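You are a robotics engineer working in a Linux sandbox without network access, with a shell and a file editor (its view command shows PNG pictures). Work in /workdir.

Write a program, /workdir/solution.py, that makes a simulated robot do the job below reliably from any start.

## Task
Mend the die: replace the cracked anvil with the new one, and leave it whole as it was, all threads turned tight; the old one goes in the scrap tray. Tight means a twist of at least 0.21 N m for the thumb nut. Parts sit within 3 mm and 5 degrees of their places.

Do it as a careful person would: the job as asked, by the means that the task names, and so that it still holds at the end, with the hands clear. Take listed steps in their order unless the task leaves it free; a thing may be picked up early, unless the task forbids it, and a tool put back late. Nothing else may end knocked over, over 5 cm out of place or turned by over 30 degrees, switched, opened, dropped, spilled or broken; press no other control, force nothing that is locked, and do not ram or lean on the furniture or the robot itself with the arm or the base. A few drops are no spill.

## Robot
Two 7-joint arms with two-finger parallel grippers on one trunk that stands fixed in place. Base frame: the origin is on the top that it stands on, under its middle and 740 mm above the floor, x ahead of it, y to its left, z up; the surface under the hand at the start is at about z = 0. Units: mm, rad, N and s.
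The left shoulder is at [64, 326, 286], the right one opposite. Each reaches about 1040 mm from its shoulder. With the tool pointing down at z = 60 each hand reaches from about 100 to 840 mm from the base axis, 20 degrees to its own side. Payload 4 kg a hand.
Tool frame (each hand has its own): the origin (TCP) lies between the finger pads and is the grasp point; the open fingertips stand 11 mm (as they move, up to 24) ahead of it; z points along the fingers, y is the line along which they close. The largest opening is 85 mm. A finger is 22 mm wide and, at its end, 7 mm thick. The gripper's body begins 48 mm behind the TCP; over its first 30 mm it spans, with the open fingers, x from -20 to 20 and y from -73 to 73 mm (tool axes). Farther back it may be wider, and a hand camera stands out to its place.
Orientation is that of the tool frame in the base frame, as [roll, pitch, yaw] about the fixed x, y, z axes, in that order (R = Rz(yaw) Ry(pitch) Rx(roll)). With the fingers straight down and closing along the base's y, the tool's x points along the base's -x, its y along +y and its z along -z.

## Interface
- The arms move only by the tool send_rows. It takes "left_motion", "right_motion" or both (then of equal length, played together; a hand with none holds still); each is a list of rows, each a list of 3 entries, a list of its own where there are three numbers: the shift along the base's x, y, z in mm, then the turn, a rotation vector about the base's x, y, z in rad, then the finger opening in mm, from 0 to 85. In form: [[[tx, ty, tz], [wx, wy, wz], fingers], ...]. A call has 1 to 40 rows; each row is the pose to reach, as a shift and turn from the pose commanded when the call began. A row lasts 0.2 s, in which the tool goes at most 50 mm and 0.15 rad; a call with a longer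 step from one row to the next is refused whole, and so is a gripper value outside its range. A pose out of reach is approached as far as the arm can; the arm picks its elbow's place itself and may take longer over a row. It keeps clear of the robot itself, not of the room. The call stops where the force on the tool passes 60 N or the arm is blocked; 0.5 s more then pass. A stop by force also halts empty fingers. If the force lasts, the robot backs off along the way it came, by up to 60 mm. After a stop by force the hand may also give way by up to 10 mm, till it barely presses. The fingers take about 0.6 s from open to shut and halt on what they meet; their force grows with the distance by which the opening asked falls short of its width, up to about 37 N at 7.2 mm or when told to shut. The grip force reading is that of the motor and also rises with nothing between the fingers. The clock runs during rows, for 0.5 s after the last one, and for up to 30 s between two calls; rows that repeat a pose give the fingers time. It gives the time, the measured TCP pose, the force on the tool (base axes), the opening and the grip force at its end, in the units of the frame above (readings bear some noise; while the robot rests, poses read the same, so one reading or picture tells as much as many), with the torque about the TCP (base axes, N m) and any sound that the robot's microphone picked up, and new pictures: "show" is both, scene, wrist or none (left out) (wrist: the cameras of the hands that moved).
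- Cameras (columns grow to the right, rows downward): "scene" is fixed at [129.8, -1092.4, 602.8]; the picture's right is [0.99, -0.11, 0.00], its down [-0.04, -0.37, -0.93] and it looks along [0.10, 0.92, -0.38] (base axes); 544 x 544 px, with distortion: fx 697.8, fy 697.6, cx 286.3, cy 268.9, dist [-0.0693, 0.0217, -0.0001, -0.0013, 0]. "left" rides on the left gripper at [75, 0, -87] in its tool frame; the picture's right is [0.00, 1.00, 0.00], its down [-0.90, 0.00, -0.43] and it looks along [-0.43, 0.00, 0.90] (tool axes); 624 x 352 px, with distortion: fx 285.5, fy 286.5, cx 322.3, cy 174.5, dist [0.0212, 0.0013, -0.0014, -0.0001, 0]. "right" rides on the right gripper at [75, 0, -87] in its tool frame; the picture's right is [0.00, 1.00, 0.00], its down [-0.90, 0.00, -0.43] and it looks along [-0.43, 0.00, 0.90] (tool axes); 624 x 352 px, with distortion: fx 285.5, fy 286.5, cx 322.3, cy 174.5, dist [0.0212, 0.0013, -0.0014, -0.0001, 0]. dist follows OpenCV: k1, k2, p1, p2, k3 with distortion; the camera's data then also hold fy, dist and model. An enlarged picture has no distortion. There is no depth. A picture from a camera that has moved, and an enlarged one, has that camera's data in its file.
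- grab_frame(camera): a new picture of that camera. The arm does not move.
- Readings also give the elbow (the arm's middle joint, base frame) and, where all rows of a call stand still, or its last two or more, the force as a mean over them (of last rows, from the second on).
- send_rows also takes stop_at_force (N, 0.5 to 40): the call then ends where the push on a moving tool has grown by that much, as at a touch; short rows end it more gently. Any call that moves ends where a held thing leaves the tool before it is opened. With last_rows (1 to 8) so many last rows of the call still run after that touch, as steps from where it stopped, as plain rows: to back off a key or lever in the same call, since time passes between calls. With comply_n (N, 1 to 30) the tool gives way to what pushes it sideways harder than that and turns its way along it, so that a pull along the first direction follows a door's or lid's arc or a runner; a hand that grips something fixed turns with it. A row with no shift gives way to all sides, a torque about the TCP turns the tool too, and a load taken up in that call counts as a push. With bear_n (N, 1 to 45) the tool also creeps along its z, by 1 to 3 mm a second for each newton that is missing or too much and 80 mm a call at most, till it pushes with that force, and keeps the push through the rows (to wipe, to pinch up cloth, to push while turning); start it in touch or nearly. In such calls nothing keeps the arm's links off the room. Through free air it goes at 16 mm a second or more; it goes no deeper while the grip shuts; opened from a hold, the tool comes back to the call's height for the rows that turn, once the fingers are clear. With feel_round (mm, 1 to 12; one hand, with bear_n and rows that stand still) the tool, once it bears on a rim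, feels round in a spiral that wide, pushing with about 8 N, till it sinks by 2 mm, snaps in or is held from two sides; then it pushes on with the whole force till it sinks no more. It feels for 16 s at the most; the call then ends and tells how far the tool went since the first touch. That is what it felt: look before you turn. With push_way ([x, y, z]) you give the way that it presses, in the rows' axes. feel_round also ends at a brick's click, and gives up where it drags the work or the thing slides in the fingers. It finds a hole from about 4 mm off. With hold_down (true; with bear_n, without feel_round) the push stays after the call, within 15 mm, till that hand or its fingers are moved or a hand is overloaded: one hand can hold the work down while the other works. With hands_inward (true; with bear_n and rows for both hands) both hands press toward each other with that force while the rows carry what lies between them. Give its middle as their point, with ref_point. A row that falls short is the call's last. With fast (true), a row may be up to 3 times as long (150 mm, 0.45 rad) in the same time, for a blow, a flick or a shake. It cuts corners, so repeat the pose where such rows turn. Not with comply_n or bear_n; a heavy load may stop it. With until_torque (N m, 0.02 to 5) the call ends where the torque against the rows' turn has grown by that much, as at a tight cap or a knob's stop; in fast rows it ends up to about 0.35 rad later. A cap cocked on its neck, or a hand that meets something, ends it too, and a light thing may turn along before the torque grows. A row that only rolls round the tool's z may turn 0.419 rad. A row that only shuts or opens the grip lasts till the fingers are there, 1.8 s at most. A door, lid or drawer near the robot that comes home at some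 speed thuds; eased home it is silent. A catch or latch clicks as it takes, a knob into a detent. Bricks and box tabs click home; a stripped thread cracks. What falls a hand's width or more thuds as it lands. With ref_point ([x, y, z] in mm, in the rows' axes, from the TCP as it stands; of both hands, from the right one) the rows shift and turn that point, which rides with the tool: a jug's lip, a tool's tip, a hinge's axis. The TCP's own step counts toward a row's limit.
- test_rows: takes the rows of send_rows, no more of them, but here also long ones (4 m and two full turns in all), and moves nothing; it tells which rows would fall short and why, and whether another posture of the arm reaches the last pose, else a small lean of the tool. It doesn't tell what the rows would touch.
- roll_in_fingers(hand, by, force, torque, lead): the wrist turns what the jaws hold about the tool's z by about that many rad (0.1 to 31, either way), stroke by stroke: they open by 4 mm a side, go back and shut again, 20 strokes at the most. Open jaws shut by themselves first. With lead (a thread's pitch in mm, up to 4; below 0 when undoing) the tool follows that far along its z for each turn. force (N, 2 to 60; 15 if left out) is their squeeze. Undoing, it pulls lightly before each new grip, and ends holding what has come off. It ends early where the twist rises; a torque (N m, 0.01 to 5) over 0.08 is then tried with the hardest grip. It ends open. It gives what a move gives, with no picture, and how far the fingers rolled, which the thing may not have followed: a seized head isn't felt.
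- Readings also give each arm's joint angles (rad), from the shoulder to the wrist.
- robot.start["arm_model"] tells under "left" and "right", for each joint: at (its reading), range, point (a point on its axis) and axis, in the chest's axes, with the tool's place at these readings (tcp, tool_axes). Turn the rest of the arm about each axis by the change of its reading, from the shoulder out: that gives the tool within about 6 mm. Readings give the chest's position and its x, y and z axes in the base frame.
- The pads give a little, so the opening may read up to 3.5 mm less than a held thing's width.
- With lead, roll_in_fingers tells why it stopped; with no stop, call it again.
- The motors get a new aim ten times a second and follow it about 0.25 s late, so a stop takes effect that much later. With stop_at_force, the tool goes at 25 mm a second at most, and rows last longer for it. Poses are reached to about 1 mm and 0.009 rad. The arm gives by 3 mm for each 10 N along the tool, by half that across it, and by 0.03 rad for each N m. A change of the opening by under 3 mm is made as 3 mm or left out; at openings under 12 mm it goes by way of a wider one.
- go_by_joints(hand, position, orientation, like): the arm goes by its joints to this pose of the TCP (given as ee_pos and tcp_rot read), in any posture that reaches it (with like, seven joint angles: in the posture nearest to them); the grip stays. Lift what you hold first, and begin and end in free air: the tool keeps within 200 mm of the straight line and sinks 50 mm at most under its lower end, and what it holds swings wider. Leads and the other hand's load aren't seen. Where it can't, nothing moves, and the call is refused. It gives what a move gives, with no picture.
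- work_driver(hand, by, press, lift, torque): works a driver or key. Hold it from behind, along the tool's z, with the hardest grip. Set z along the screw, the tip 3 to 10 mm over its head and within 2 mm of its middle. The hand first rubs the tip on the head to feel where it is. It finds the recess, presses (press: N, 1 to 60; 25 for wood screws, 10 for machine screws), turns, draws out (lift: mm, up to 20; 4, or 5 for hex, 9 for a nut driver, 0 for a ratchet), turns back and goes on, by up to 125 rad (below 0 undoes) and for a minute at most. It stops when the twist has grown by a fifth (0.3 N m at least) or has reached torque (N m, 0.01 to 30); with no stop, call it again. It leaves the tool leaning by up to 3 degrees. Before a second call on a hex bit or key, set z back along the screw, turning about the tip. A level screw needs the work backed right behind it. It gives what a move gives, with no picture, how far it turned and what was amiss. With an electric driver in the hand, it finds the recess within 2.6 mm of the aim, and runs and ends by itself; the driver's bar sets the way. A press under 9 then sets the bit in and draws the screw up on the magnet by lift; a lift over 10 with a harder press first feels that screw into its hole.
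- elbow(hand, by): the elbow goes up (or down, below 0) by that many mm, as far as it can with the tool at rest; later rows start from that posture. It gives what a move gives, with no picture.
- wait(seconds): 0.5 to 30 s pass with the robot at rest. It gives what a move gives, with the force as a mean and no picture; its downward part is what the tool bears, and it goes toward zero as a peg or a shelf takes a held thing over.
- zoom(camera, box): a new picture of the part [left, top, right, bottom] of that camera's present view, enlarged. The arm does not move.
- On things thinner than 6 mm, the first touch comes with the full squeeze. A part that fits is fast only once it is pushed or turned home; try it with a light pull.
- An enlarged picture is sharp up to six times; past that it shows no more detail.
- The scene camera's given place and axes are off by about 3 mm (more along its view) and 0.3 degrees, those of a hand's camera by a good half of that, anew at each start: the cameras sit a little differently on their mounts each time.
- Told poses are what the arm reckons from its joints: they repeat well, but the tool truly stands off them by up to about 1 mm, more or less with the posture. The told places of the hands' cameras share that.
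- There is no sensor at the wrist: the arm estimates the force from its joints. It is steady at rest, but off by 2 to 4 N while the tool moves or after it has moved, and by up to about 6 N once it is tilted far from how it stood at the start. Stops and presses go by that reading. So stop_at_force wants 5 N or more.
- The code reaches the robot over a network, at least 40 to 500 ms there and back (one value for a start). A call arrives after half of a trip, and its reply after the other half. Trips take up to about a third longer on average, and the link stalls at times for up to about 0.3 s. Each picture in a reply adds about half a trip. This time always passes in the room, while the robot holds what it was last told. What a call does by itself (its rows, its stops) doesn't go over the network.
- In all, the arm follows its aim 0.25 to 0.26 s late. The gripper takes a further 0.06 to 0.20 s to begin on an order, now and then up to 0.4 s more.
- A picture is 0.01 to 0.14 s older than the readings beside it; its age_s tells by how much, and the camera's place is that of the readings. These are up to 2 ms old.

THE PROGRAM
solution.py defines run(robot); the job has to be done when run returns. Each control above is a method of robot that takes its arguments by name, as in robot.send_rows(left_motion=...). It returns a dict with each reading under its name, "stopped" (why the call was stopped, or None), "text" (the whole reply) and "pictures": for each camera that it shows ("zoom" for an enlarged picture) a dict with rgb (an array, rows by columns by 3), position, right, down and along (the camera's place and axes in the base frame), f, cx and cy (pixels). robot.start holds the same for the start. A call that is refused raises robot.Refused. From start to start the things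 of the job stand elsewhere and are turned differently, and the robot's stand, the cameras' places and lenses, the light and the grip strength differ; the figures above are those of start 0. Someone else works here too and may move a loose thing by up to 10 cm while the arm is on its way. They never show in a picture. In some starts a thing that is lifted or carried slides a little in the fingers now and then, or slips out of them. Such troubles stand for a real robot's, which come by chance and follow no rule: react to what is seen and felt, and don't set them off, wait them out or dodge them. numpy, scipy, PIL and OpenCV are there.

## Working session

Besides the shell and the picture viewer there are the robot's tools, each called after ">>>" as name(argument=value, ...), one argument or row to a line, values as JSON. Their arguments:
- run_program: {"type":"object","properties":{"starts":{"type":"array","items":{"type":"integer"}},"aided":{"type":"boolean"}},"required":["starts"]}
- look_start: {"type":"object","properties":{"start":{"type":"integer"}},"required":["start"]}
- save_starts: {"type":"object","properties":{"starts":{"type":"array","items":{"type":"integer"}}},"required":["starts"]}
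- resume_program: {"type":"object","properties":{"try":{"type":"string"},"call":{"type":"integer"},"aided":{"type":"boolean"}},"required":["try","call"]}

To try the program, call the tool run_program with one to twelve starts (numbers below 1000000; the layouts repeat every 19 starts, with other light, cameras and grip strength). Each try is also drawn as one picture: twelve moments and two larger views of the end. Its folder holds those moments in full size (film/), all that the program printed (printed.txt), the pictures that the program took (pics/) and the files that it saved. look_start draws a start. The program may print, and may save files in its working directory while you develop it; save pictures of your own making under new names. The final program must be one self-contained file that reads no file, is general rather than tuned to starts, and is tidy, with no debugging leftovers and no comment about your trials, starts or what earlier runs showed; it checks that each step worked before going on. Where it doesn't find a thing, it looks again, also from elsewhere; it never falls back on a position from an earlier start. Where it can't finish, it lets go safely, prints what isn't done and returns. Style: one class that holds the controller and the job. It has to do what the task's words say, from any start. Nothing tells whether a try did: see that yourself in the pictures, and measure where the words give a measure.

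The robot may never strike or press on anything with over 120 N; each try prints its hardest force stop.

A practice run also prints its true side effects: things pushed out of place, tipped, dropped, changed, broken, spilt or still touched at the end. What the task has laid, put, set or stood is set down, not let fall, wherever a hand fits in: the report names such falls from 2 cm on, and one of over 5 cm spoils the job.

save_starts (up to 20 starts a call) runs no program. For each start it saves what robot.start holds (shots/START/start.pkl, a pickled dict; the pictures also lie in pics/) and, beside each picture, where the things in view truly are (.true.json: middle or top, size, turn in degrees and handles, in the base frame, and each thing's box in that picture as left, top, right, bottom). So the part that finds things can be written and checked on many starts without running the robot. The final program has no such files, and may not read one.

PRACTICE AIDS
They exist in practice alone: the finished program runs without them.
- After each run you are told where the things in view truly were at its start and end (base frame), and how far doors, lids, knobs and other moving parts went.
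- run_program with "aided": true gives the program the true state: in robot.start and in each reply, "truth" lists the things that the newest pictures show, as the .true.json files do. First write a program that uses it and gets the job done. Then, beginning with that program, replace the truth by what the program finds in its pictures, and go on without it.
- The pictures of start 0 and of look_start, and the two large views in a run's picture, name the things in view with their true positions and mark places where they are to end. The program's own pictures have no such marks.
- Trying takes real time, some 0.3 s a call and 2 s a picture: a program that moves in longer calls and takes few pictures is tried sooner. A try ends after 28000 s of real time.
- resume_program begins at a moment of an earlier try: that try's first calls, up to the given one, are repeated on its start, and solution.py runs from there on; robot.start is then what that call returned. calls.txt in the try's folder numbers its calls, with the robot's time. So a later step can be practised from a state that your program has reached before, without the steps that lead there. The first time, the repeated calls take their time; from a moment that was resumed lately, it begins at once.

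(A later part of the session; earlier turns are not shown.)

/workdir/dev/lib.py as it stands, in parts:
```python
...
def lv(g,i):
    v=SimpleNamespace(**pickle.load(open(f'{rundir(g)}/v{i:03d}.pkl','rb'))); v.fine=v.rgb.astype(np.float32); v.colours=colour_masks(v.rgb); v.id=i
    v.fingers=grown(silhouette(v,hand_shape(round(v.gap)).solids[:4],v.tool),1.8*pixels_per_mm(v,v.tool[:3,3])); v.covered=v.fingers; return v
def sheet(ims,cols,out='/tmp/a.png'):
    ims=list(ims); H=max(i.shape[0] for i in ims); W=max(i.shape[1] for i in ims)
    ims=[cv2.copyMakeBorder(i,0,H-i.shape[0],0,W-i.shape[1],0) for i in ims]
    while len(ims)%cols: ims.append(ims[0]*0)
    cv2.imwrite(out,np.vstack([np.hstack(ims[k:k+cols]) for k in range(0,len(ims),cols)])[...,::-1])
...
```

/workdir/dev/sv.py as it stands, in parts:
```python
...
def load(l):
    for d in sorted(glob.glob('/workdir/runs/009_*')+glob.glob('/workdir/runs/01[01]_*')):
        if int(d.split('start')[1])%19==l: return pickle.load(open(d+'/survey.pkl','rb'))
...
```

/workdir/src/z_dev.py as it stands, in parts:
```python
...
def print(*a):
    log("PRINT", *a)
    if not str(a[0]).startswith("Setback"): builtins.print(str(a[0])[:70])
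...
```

```bash
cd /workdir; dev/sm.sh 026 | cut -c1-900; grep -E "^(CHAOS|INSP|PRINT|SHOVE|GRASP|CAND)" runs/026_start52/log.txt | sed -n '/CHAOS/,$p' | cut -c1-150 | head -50
```

```text
== start44 END 770.70 425 cpu 69 |9: d (179@14 !98mm,true0@29) (90@23) d (0@38)|10: Not done: put on the stripper plat
== start45 END 750.30 368 cpu 59 |9: d (0@38) d (0@38) d (0@38)|10: Not done: put on the stripper plat
== start52 END 1887.40 878 cpu 381 |9: d (179@14) (89@23) d (179@14 !292mm,true0@28) <sticks> (?) <is not where it seemed to be> (?) <is not where it seemed to be> (?) <is not where it seemed to be> (?) <is not where it seemed to be> (?) <is not where it seemed to be> (?) <is not where it seemed to be> (?) <is not where it seemed to be> (?) <is not where it seemed
== start53 END 1504.00 791 cpu 219 |9: d (0@14) SHOVE33 <no hand could get at> (0@14) SHOVE10 <no hand could get at> (0@14) SHOVE8 <no hand could get at> (0@14) SHOVE0 <no hand could get at> SHOVE9 <no hand could get at> (0@14) SHOVE235 <no hand could get at> (0@14) d (178@14 !1mm,true0@14) SHOVE6 <no hand could get at> (179@14 !1mm,true0@14) SHOVE26 <no hand coul|10: Not done: put on the stripper plat
CHAOS drop new anvil [462.9,-195.7,28.1,-48.4,0.1]
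PRINT Setback: the new anvil slipped out of the fingers.
CAND [39, 40, 41, 42] new anvil 0.84 [406.8,-71.8,13.5,-75.5,180] ['0.82/45', '0.77/109', '0.74/90', '0.73/90'] true[407,-72,14,104,180] 3s
CAND [44, 45, 46, 47] new anvil 0.83 [406.4,-71.8,13.5,-76.4,180] ['0.77/90', '0.77/90', '0.72/90', '0.72/90'] true[407,-72,14,104,180] 4s
INSP new anvil [406.5,-71.9,13.7,-76.1,179.3] true[407,-72,14,104,180]  87 0.63/174 0.61/176 0.61/175 0.61/172
GRASP new anvil 792 left 20.04 34  lean 40 swing 140 0s
GRASP new anvil 373 left 20.04 34  lean 40 swing 140 0s
CAND [49, 50, 51] new anvil 0.60 [414.9,7.3,23,-120.1,90] ['0.59/78', '0.58/104', '0.55/90'] true[415,8,23,-121,90] 4s
INSP new anvil [415.2,7.4,23.2,-107.9,89.3] true[415,8,23,-121,90]  311 0.58/74 0.57/86 0.57/80 0.57/78
GRASP new anvil 657 left 11.09 34  lean 39 swing 50 0s
GRASP new anvil 331 left 11.09 34  lean 39 swing 50 0s
GRASP new anvil 385 left 0.76 34 direct lean 0 swing 0 0s
GRASP new anvil 348 left 0.75 34 direct lean 0 swing 0 0s
CHAOS drop new anvil [512.6,283.6,28.4,-121.2,0.1]
PRINT Setback: the new anvil slipped out of the fingers.
CAND [57, 58, 59] new anvil 0.84 [397.2,15.7,13.5,112.5,180] ['0.83/29', '0.76/9', '0.71/90', '0.71/0'] true[512,284,28,59,0] 1s
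CAND [61, 62, 63] new anvil 0.84 [397.5,15.6,13.5,111.2,180] ['0.78/90', '0.77/90', '0.76/89', '0.75/90'] true[512,284,28,59,0] 2s
INSP new anvil [397.3,15.6,13.7,112.5,179.4] true[512,284,28,59,0]  319 0.61/173 0.60/179 0.60/179 0.60/179
GRASP new anvil 698 left 20.77 46  lean 40 swing 140 0s
GRASP new anvil 342 left 20.77 46  lean 40 swing 140 0s
PRINT Setback: the new anvil sticks.
CAND [65, 66, 67, 68] cracked anvil 0.87 [539.5,30.5,14.5,-38.4,176.3] ['0.87/4', '0.86/176', '0.86/0', '0.85/5'] true[540,31,18,142,0] 2s
CAND [65, 66, 67, 68] new anvil 0.65 [524.7,-88,25.1,-3.3,88] ['0.64/90', '0.61/102', '0.58/103', '0.58/78'] true[524,-87,23,-68,90] 6s
CAND [74, 75, 76, 77] new anvil 0.63 [523.5,-88.2,23,-68.4,90] ['0.59/90', '0.58/90', '0.58/90'] true[524,-87,23,-68,90] 1s
INSP new anvil None true[524,-87,23,-68,90]  316 1.00/0 0.99/0 0.98/0 0.98/0
PRINT Setback: the new anvil is not where it seemed to be.
CAND [78, 79, 80, 81] cracked anvil 0.87 [542.2,32.7,23,-40.6,35.2] ['0.87/18', '0.87/179', '0.87/179', '0.86/7'] true[540,31,18,142,0] 2s
CAND [78, 79, 80, 81] new anvil 0.69 [295.2,-140.3,41,-7.6,90] ['0.67/90', '0.67/90', '0.66/90', '0.66/90'] true[524,-87,23,-68,90] 6s
CAND [83, 84, 85, 86] new anvil [] true[524,-87,23,-68,90] 0s
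INSP new anvil None true[524,-87,23,-68,90]  301 0.17/62 0.16/80 0.16/71 0.16/65
PRINT Setback: the new anvil is not where it seemed to be.
CAND [87, 88, 89, 90] new anvil 0.52 [498,-352.7,17,45,90] ['0.50/90', '0.48/90', '0.47/0', '0.45/10'] true[524,-87,23,-68,90] 4s
CAND [92, 93, 94, 95] new anvil [] true[524,-87,23,-68,90] 0s
INSP new anvil None true[524,-87,23,-68,90]  301 0.23/99 0.23/99 0.23/99 0.23/99
PRINT Setback: the new anvil is not where it seemed to be.
CAND [96, 97, 98, 99] new anvil [] true[524,-87,23,-68,90] 6s
CAND [101, 102, 103, 104] new anvil [] true[524,-87,23,-68,90] 1s
CAND [105, 106, 107, 108] new anvil [] true[524,-87,23,-68,90] 9s
CAND [109, 110, 111, 112] new anvil 0.37 [514,-42.3,13.5,114.3,0] ['0.33/0'] true[524,-87,23,-68,90] 5s
CAND [113, 114, 115, 116] new anvil [] true[524,-87,23,-68,90] 1s
INSP new anvil None true[524,-87,23,-68,90]  301 0.21/26 0.20/27 0.19/30 0.19/27
PRINT Setback: the new anvil is not where it seemed to be.
CAND [117, 118, 119, 120] cracked anvil 0.87 [537.7,29.5,17.8,-38.7,145] ['0.87/180', '0.86/180', '0.86/172', '0.85/0'] true[540,31,18,142,0] 2s
CAND [117, 118, 119, 120] new anvil 0.45 [263.1,-120.5,13.3,98.6,8.6] ['0.44/0', '0.43/72', '0.42/88', '0.42/90'] true[524,-87,23,-68,90] 6s
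CAND [122, 123, 124, 125] new anvil [] true[524,-87,23,-68,90] 0s
INSP new anvil None true[524,-87,23,-68,90]  301 0.21/12 0.21/10 0.19/6 0.18/9
PRINT Setback: the new anvil is not where it seemed to be.
CAND [126, 127, 128, 129] new anvil 0.33 [306.1,-521.5,21.7,45.1,91.1] [] true[524,-87,23,-68,90] 3s
CAND [131, 132] new anvil [] true[524,-87,23,-68,90] 0s
INSP new anvil None true[524,-87,23,-68,90]  301 0.17/76 0.17/75 0.16/79 0.16/75
```

```bash
cd /workdir && grep -n -B12 -A3 "sticks" runs/026_start52/log.txt | cut -c1-170 | tail -14; python - <<'EOF'
exec(open('/workdir/dev/lib.py').read())
ims=[lv('026_start52',i).rgb for i in (74,75,76,77,44,61)]
sheet(ims,2)
EOF
```

```text
368-CAND [61, 62, 63] new anvil 0.84 [397.5,15.6,13.5,111.2,180] ['0.78/90', '0.77/90', '0.76/89', '0.75/90'] true[512,284,28,59,0] 2s
369-INSP new anvil [397.3,15.6,13.7,112.5,179.4] true[512,284,28,59,0]  319 0.61/173 0.60/179 0.60/179 0.60/179
370-GRASP new anvil 698 left 20.77 46  lean 40 swing 140 0s
371-GRASP new anvil 342 left 20.77 46  lean 40 swing 140 0s
372-# 403 test_rows: left hand would fall short: row 2, 3, 4, 5 (row 2: joint 7 at its end (1 is at the shoulder); short by 9.0 mm and 0.192 rad; another posture of the a
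373-# 405 t778 l  10  [409.5,-12.5,63.2,-67.1,39.5] F [-0.9,2.8,0] g 43.70 the left upper arm leant on something, up to 18 N
374-# 406 t780 l  2 10 [408.9,-12.9,56.9,-67.2,39.4] F [1,1.1,1.3] g 43.70 the left upper arm leant on something, up to 17 N
375-# 407 t782 l  6 10 [401.1,3.6,33.9,-67.3,39.1] F [0.7,1.8,3] g 43.70 the left upper arm leant on something, up to 22 N
376-# 408 t783 l  1  [401.4,3.9,33.4,-67.4,38.9] F [-0.9,-0.1,2.7] g 34.00 the left upper arm leant on something, up to 21 N
377-# 409 t785 l  4 30 [401.4,4.2,35.1,-67.3,38.9] F [1.6,1.9,-0.8] g 34.00 the left upper arm leant on something, up to 37 N stops so far: 1 stopped in row 3 (left hand)
378:PRINT Setback: the new anvil sticks.
379-# 410 t786 l  4 30 [400.5,4.1,49.1,-67.3,39] F [-1,2,-1.7] g 34.00 the left upper arm leant on something, up to 18 N stops so far: 1
380-# 411 test_rows: left hand would fall short: row 5, 6 (row 5: joint 7 at its end (1 is at the shoulder); short by 15.0 mm and 0.332 rad; another posture of the arm re
381-# 412 test_rows: left hand would fall short: row 5, 6 (row 5: joint 6, 7 at its end (1 is at the shoulder); short by 12.0 mm and 0.209 rad; another posture of the arm
```

View /tmp/a.png

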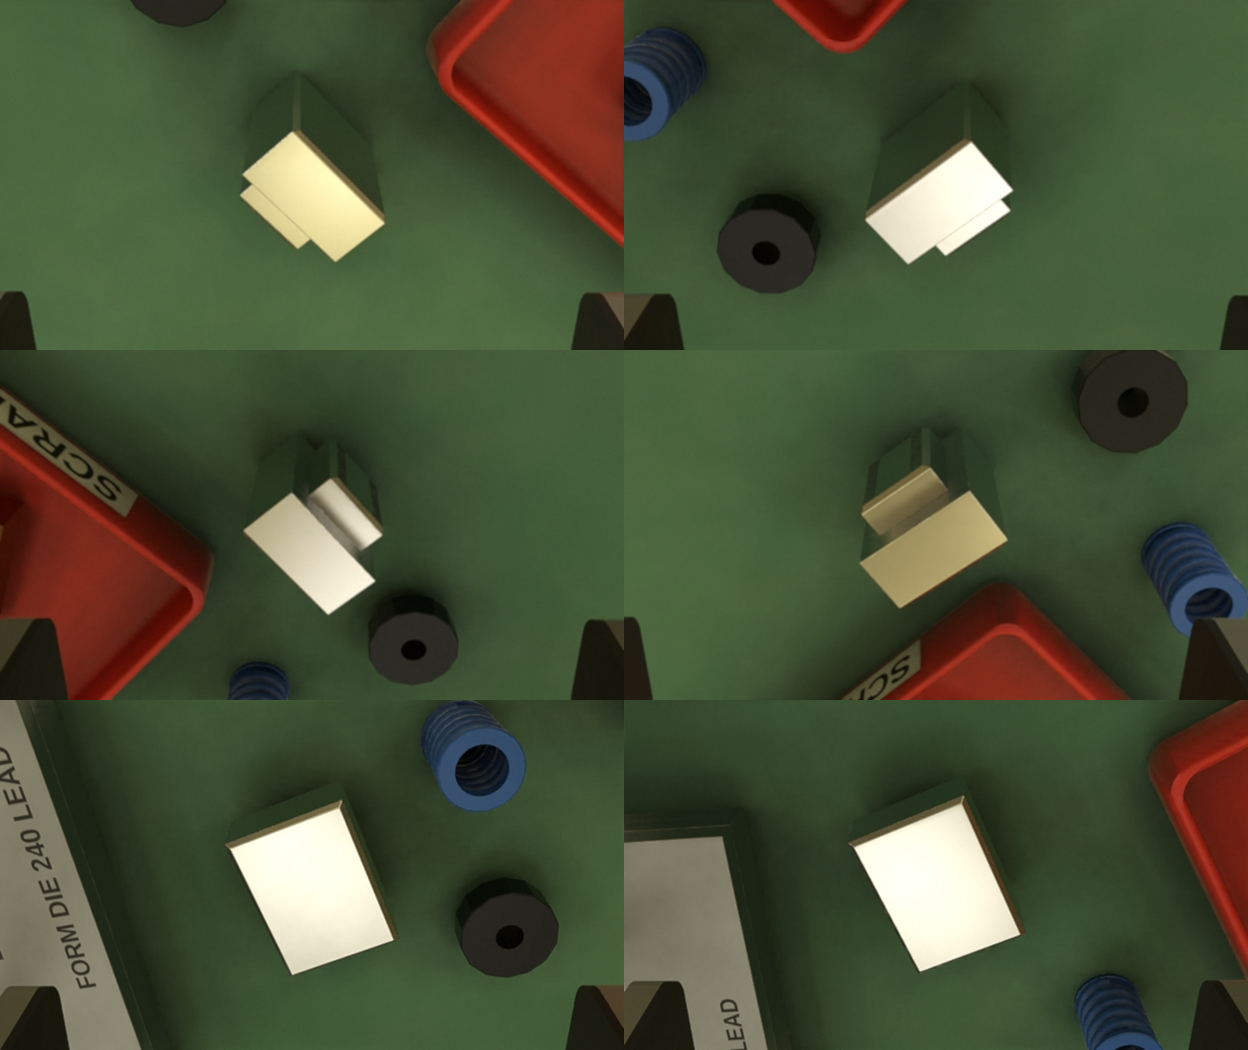

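```bash
cd /workdir && grep -c -i "leant" runs/*/log.txt | grep -v ":0"; grep -h -o -i -E "the (left|right) [a-z' ]+ (leant|struck|rammed|hit|touched)[a-z ]*" runs/*/log.txt | sort | uniq -c; grep -n -m3 -i leant runs/026_start52/log.txt | cut -c1-200; grep -n -E "^# (39[0-9]|40[0-4]) " runs/026_start52/log.txt | cut -c1-170; ls runs/026_start52/film | head -20; sed -n '395,408p' runs/026_start52/calls.txt | cut -c1-120
```

```text
runs/026_start52/log.txt:7
      7 the left upper arm leant on something
373:# 405 t778 l  10  [409.5,-12.5,63.2,-67.1,39.5] F [-0.9,2.8,0] g 43.70 the left upper arm leant on something, up to 18 N
374:# 406 t780 l  2 10 [408.9,-12.9,56.9,-67.2,39.4] F [1,1.1,1.3] g 43.70 the left upper arm leant on something, up to 17 N
375:# 407 t782 l  6 10 [401.1,3.6,33.9,-67.3,39.1] F [0.7,1.8,3] g 43.70 the left upper arm leant on something, up to 22 N
358:# 390 t751 l  16  [412.9,15.9,116.1,2.9,0.1] F [-0.1,0.6,1.2] g 85.10
359:# 393 t756 l  17  [398,0.1,115.6,-88.8,0] F [-0.8,0.5,2.8] g 85.10
360:# 395 test_rows: left hand would fall short: row 2, 3, 4, 5, 6 (row 2: joint 6, 7 at its end (1 is at the shoulder); short by 3.0 mm and 0.192 rad; another posture of
361:# 396 test_rows: left hand would fall short: row 2, 3, 4, 5 (row 2: joint 6, 7 at its end (1 is at the shoulder); short by 2.0 mm and 0.157 rad; another posture of th
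362:# 397 test_rows: left hand would fall short: row 2, 3, 4, 5, 6, 7 (row 2: joint 6, 7 at its end (1 is at the shoulder); short by 2.0 mm and 0.192 rad; another posture
363:# 398 test_rows: left hand would fall short: row 2, 3, 4, 5, 6 (row 2: joint 6, 7 at its end (1 is at the shoulder); short by 4.0 mm and 0.192 rad; another posture of
364:# 399 test_rows: left hand would fall short: row 2, 3, 4, 5, 6 (row 2: joint 6, 7 at its end (1 is at the shoulder); short by 6.0 mm and 0.157 rad; another posture of
365:# 400 test_rows: left hand would fall short: row 2, 3, 4, 5, 6 (row 2: joint 6, 7 at its end (1 is at the shoulder); short by 4.0 mm and 0.209 rad; another posture of
366:# 401 test_rows: left hand would fall short: row 2, 3 (row 2: joint 6, 7 at its end (1 is at the shoulder); short by 2.0 mm and 0.157 rad; another posture of the arm 
367:# 402 test_rows: left hand would fall short: row 2, 3, 4, 5 (row 2: joint 6, 7 at its end (1 is at the shoulder); short by 4.0 mm and 0.175 rad; another posture of th
372:# 403 test_rows: left hand would fall short: row 2, 3, 4, 5 (row 2: joint 7 at its end (1 is at the shoulder); short by 9.0 mm and 0.192 rad; another posture of the a
00_0s.png
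01_69s.png
02_111s.png
03_184s.png
04_292s.png
05_413s.png
06_651s.png
07_864s.png
08_1070s.png
09_1324s.png
10_1563s.png
11_1888s.png
395 757.0 s test_rows
396 757.4 s test_rows
397 757.8 s test_rows
398 758.1 s test_rows
399 758.5 s test_rows
400 758.9 s test_rows
401 759.2 s test_rows
402 759.6 s test_rows
403 774.6 s test_rows
404 775.0 s test_rows
405 778.3 s send_rows
406 779.6 s send_rows
407 781.6 s send_rows
408 783.4 s send_rows
```

```bash
cd /workdir && python - <<'EOF'
import cv2,numpy as np
ims=[cv2.imread(f'runs/026_start52/film/{n}') for n in ('05_413s.png','06_651s.png','07_864s.png','08_1070s.png')]
ims=[cv2.resize(i,(500,500)) for i in ims]
cv2.imwrite('/tmp/a.png',np.vstack([np.hstack(ims[:2]),np.hstack(ims[2:])]))
EOF
python - <<'EOF'
import pickle
s=pickle.load(open('/workdir/shots/0/start.pkl','rb'))
import numpy as np
np.set_printoptions(precision=2,suppress=True)
for h in('left','right'):
    m=s['arm_model'][h]
    print(h,{k:v for k,v in m.items() if k!='joints'} if isinstance(m,dict) else m)
    for j in m.get('joints',[]): print(j)
print([k for k in s])
EOF
```

```text
left {'at': [2.37469, -0.72449, 1.33046, 1.77116, 0.70058, 1.57586, 2.02964], 'range': [[-3.05433, 3.05433], [-2.19911, 2.19911], [-3.05433, 3.05433], [0.03491, 2.53073], [-3.05433, 3.05433], [-2.04204, 2.04204], [-3.05433, 3.05433]], 'point': [[60.0, 330.0, -128.3], [63.7, 326.1, 0.0], [168.6, 418.3, 157.6], [264.6, 512.9, 319.2], [351.8, 323.6, 324.5], [398.2, 228.4, 325.0], [398.3, 228.3, 157.6]], 'axis': [[0.0, 0.0, -1.0], [0.6939, -0.7201, 0.0], [0.4772, 0.4599, 0.7488], [0.6889, 0.3333, -0.6437], [0.4397, -0.8981, 0.0055], [0.8981, 0.4397, 0.0012], [0.0013, 0.0002, -1.0]], 'slides': [False, False, False, False, False, False, False], 'tcp': [398.5, 228.4, 15.5], 'tool_axes':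 [[-1.0, 0.0036, -0.0013], [0.0036, 1.0, 0.0002], [0.0013, 0.0002, -1.0]]}
right {'at': [-0.00192, 0.35884, -0.65939, 1.5221, 0.22323, 1.33884, 2.46353], 'range': [[-3.05433, 3.05433], [-2.19911, 2.19911], [-3.05433, 3.05433], [0.03491, 2.53073], [-3.05433, 3.05433], [-2.04204, 2.04204], [-3.05433, 3.05433]], 'point': [[60.0, -330.0, -128.3], [60.0, -335.4, 0.0], [133.9, -341.9, 197.0], [204.1, -337.0, 395.4], [358.3, -204.7, 348.5], [438.4, -139.9, 323.9], [438.1, -140.0, 156.5]], 'axis': [[0.0, 0.0, 1.0], [0.0019, 1.0, 0.0], [-0.3512, 0.0007, -0.9363], [-0.5721, 0.7915, 0.2151], [-0.7574, -0.6105, 0.2316], [-0.6276, 0.7786, -0.0002], [0.0013, 0.0012, 1.0]], 'slides': [False, False, False, False, False, False, False], 'tcp': [437.9, -140.1, 14.4], 'tool_axes': [[-1.0, -0.0003, 0.0013], [-0.0003, 1.0, -0.0012], [-0.0013, -0.0012, -1.0]]}
['stopped', 'text', 'time_s', 'left_ee_pos', 'left_tcp_rot', 'left_ft_force', 'left_ft_torque', 'left_finger_gap', 'left_finger_force', 'left_joint angles', 'left_elbow', 'right_ee_pos', 'right_tcp_rot', 'right_ft_force', 'right_ft_torque', 'right_finger_gap', 'right_finger_force', 'right_joint angles', 'right_elbow', 'chest position', 'chest axes', 'pictures', 'arm_model']
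```

View /tmp/a.png

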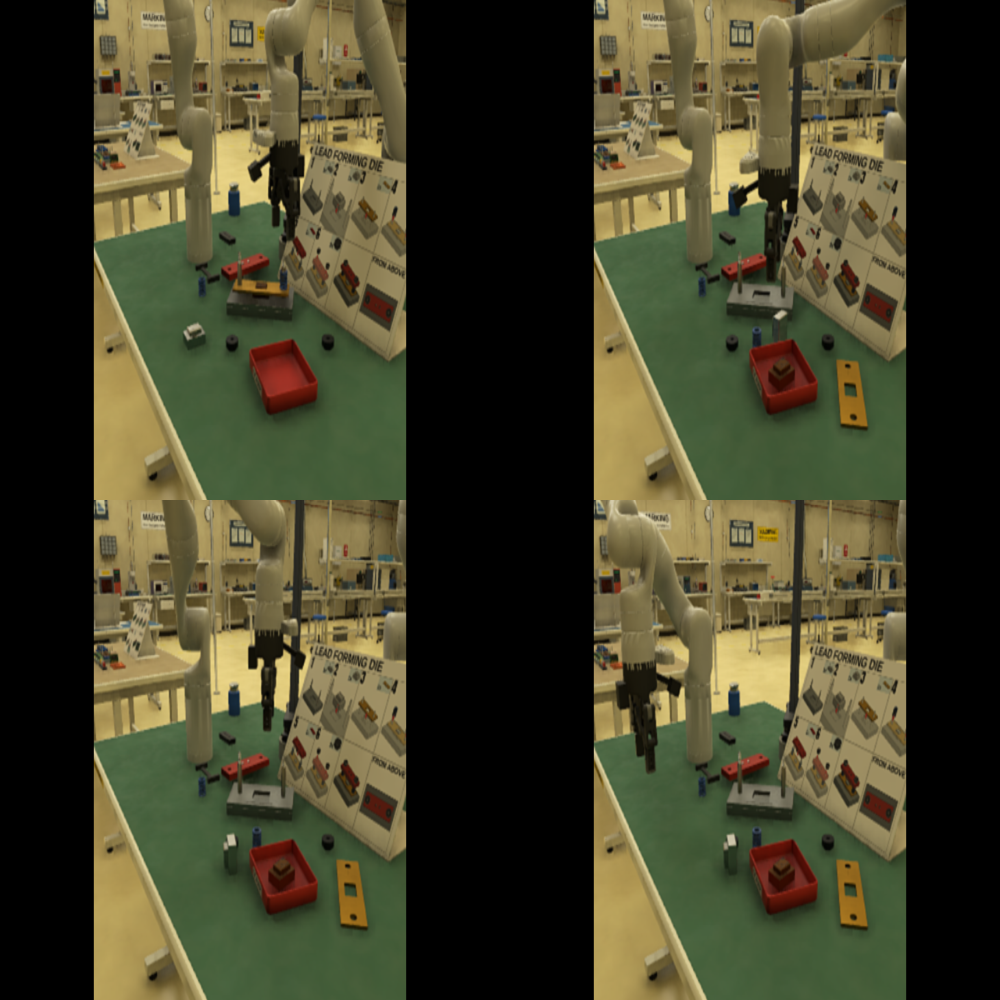

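```bash
cd /workdir && ls && wc -l src/*.py
```

```text
__pycache__
dev
pics
runs
shots
solution.py
src
start0
  283 src/a_geom.py
  229 src/b_vision.py
  107 src/c_arm.py
 1152 src/d_class.py
  153 src/z_dev.py
 1924 total
```

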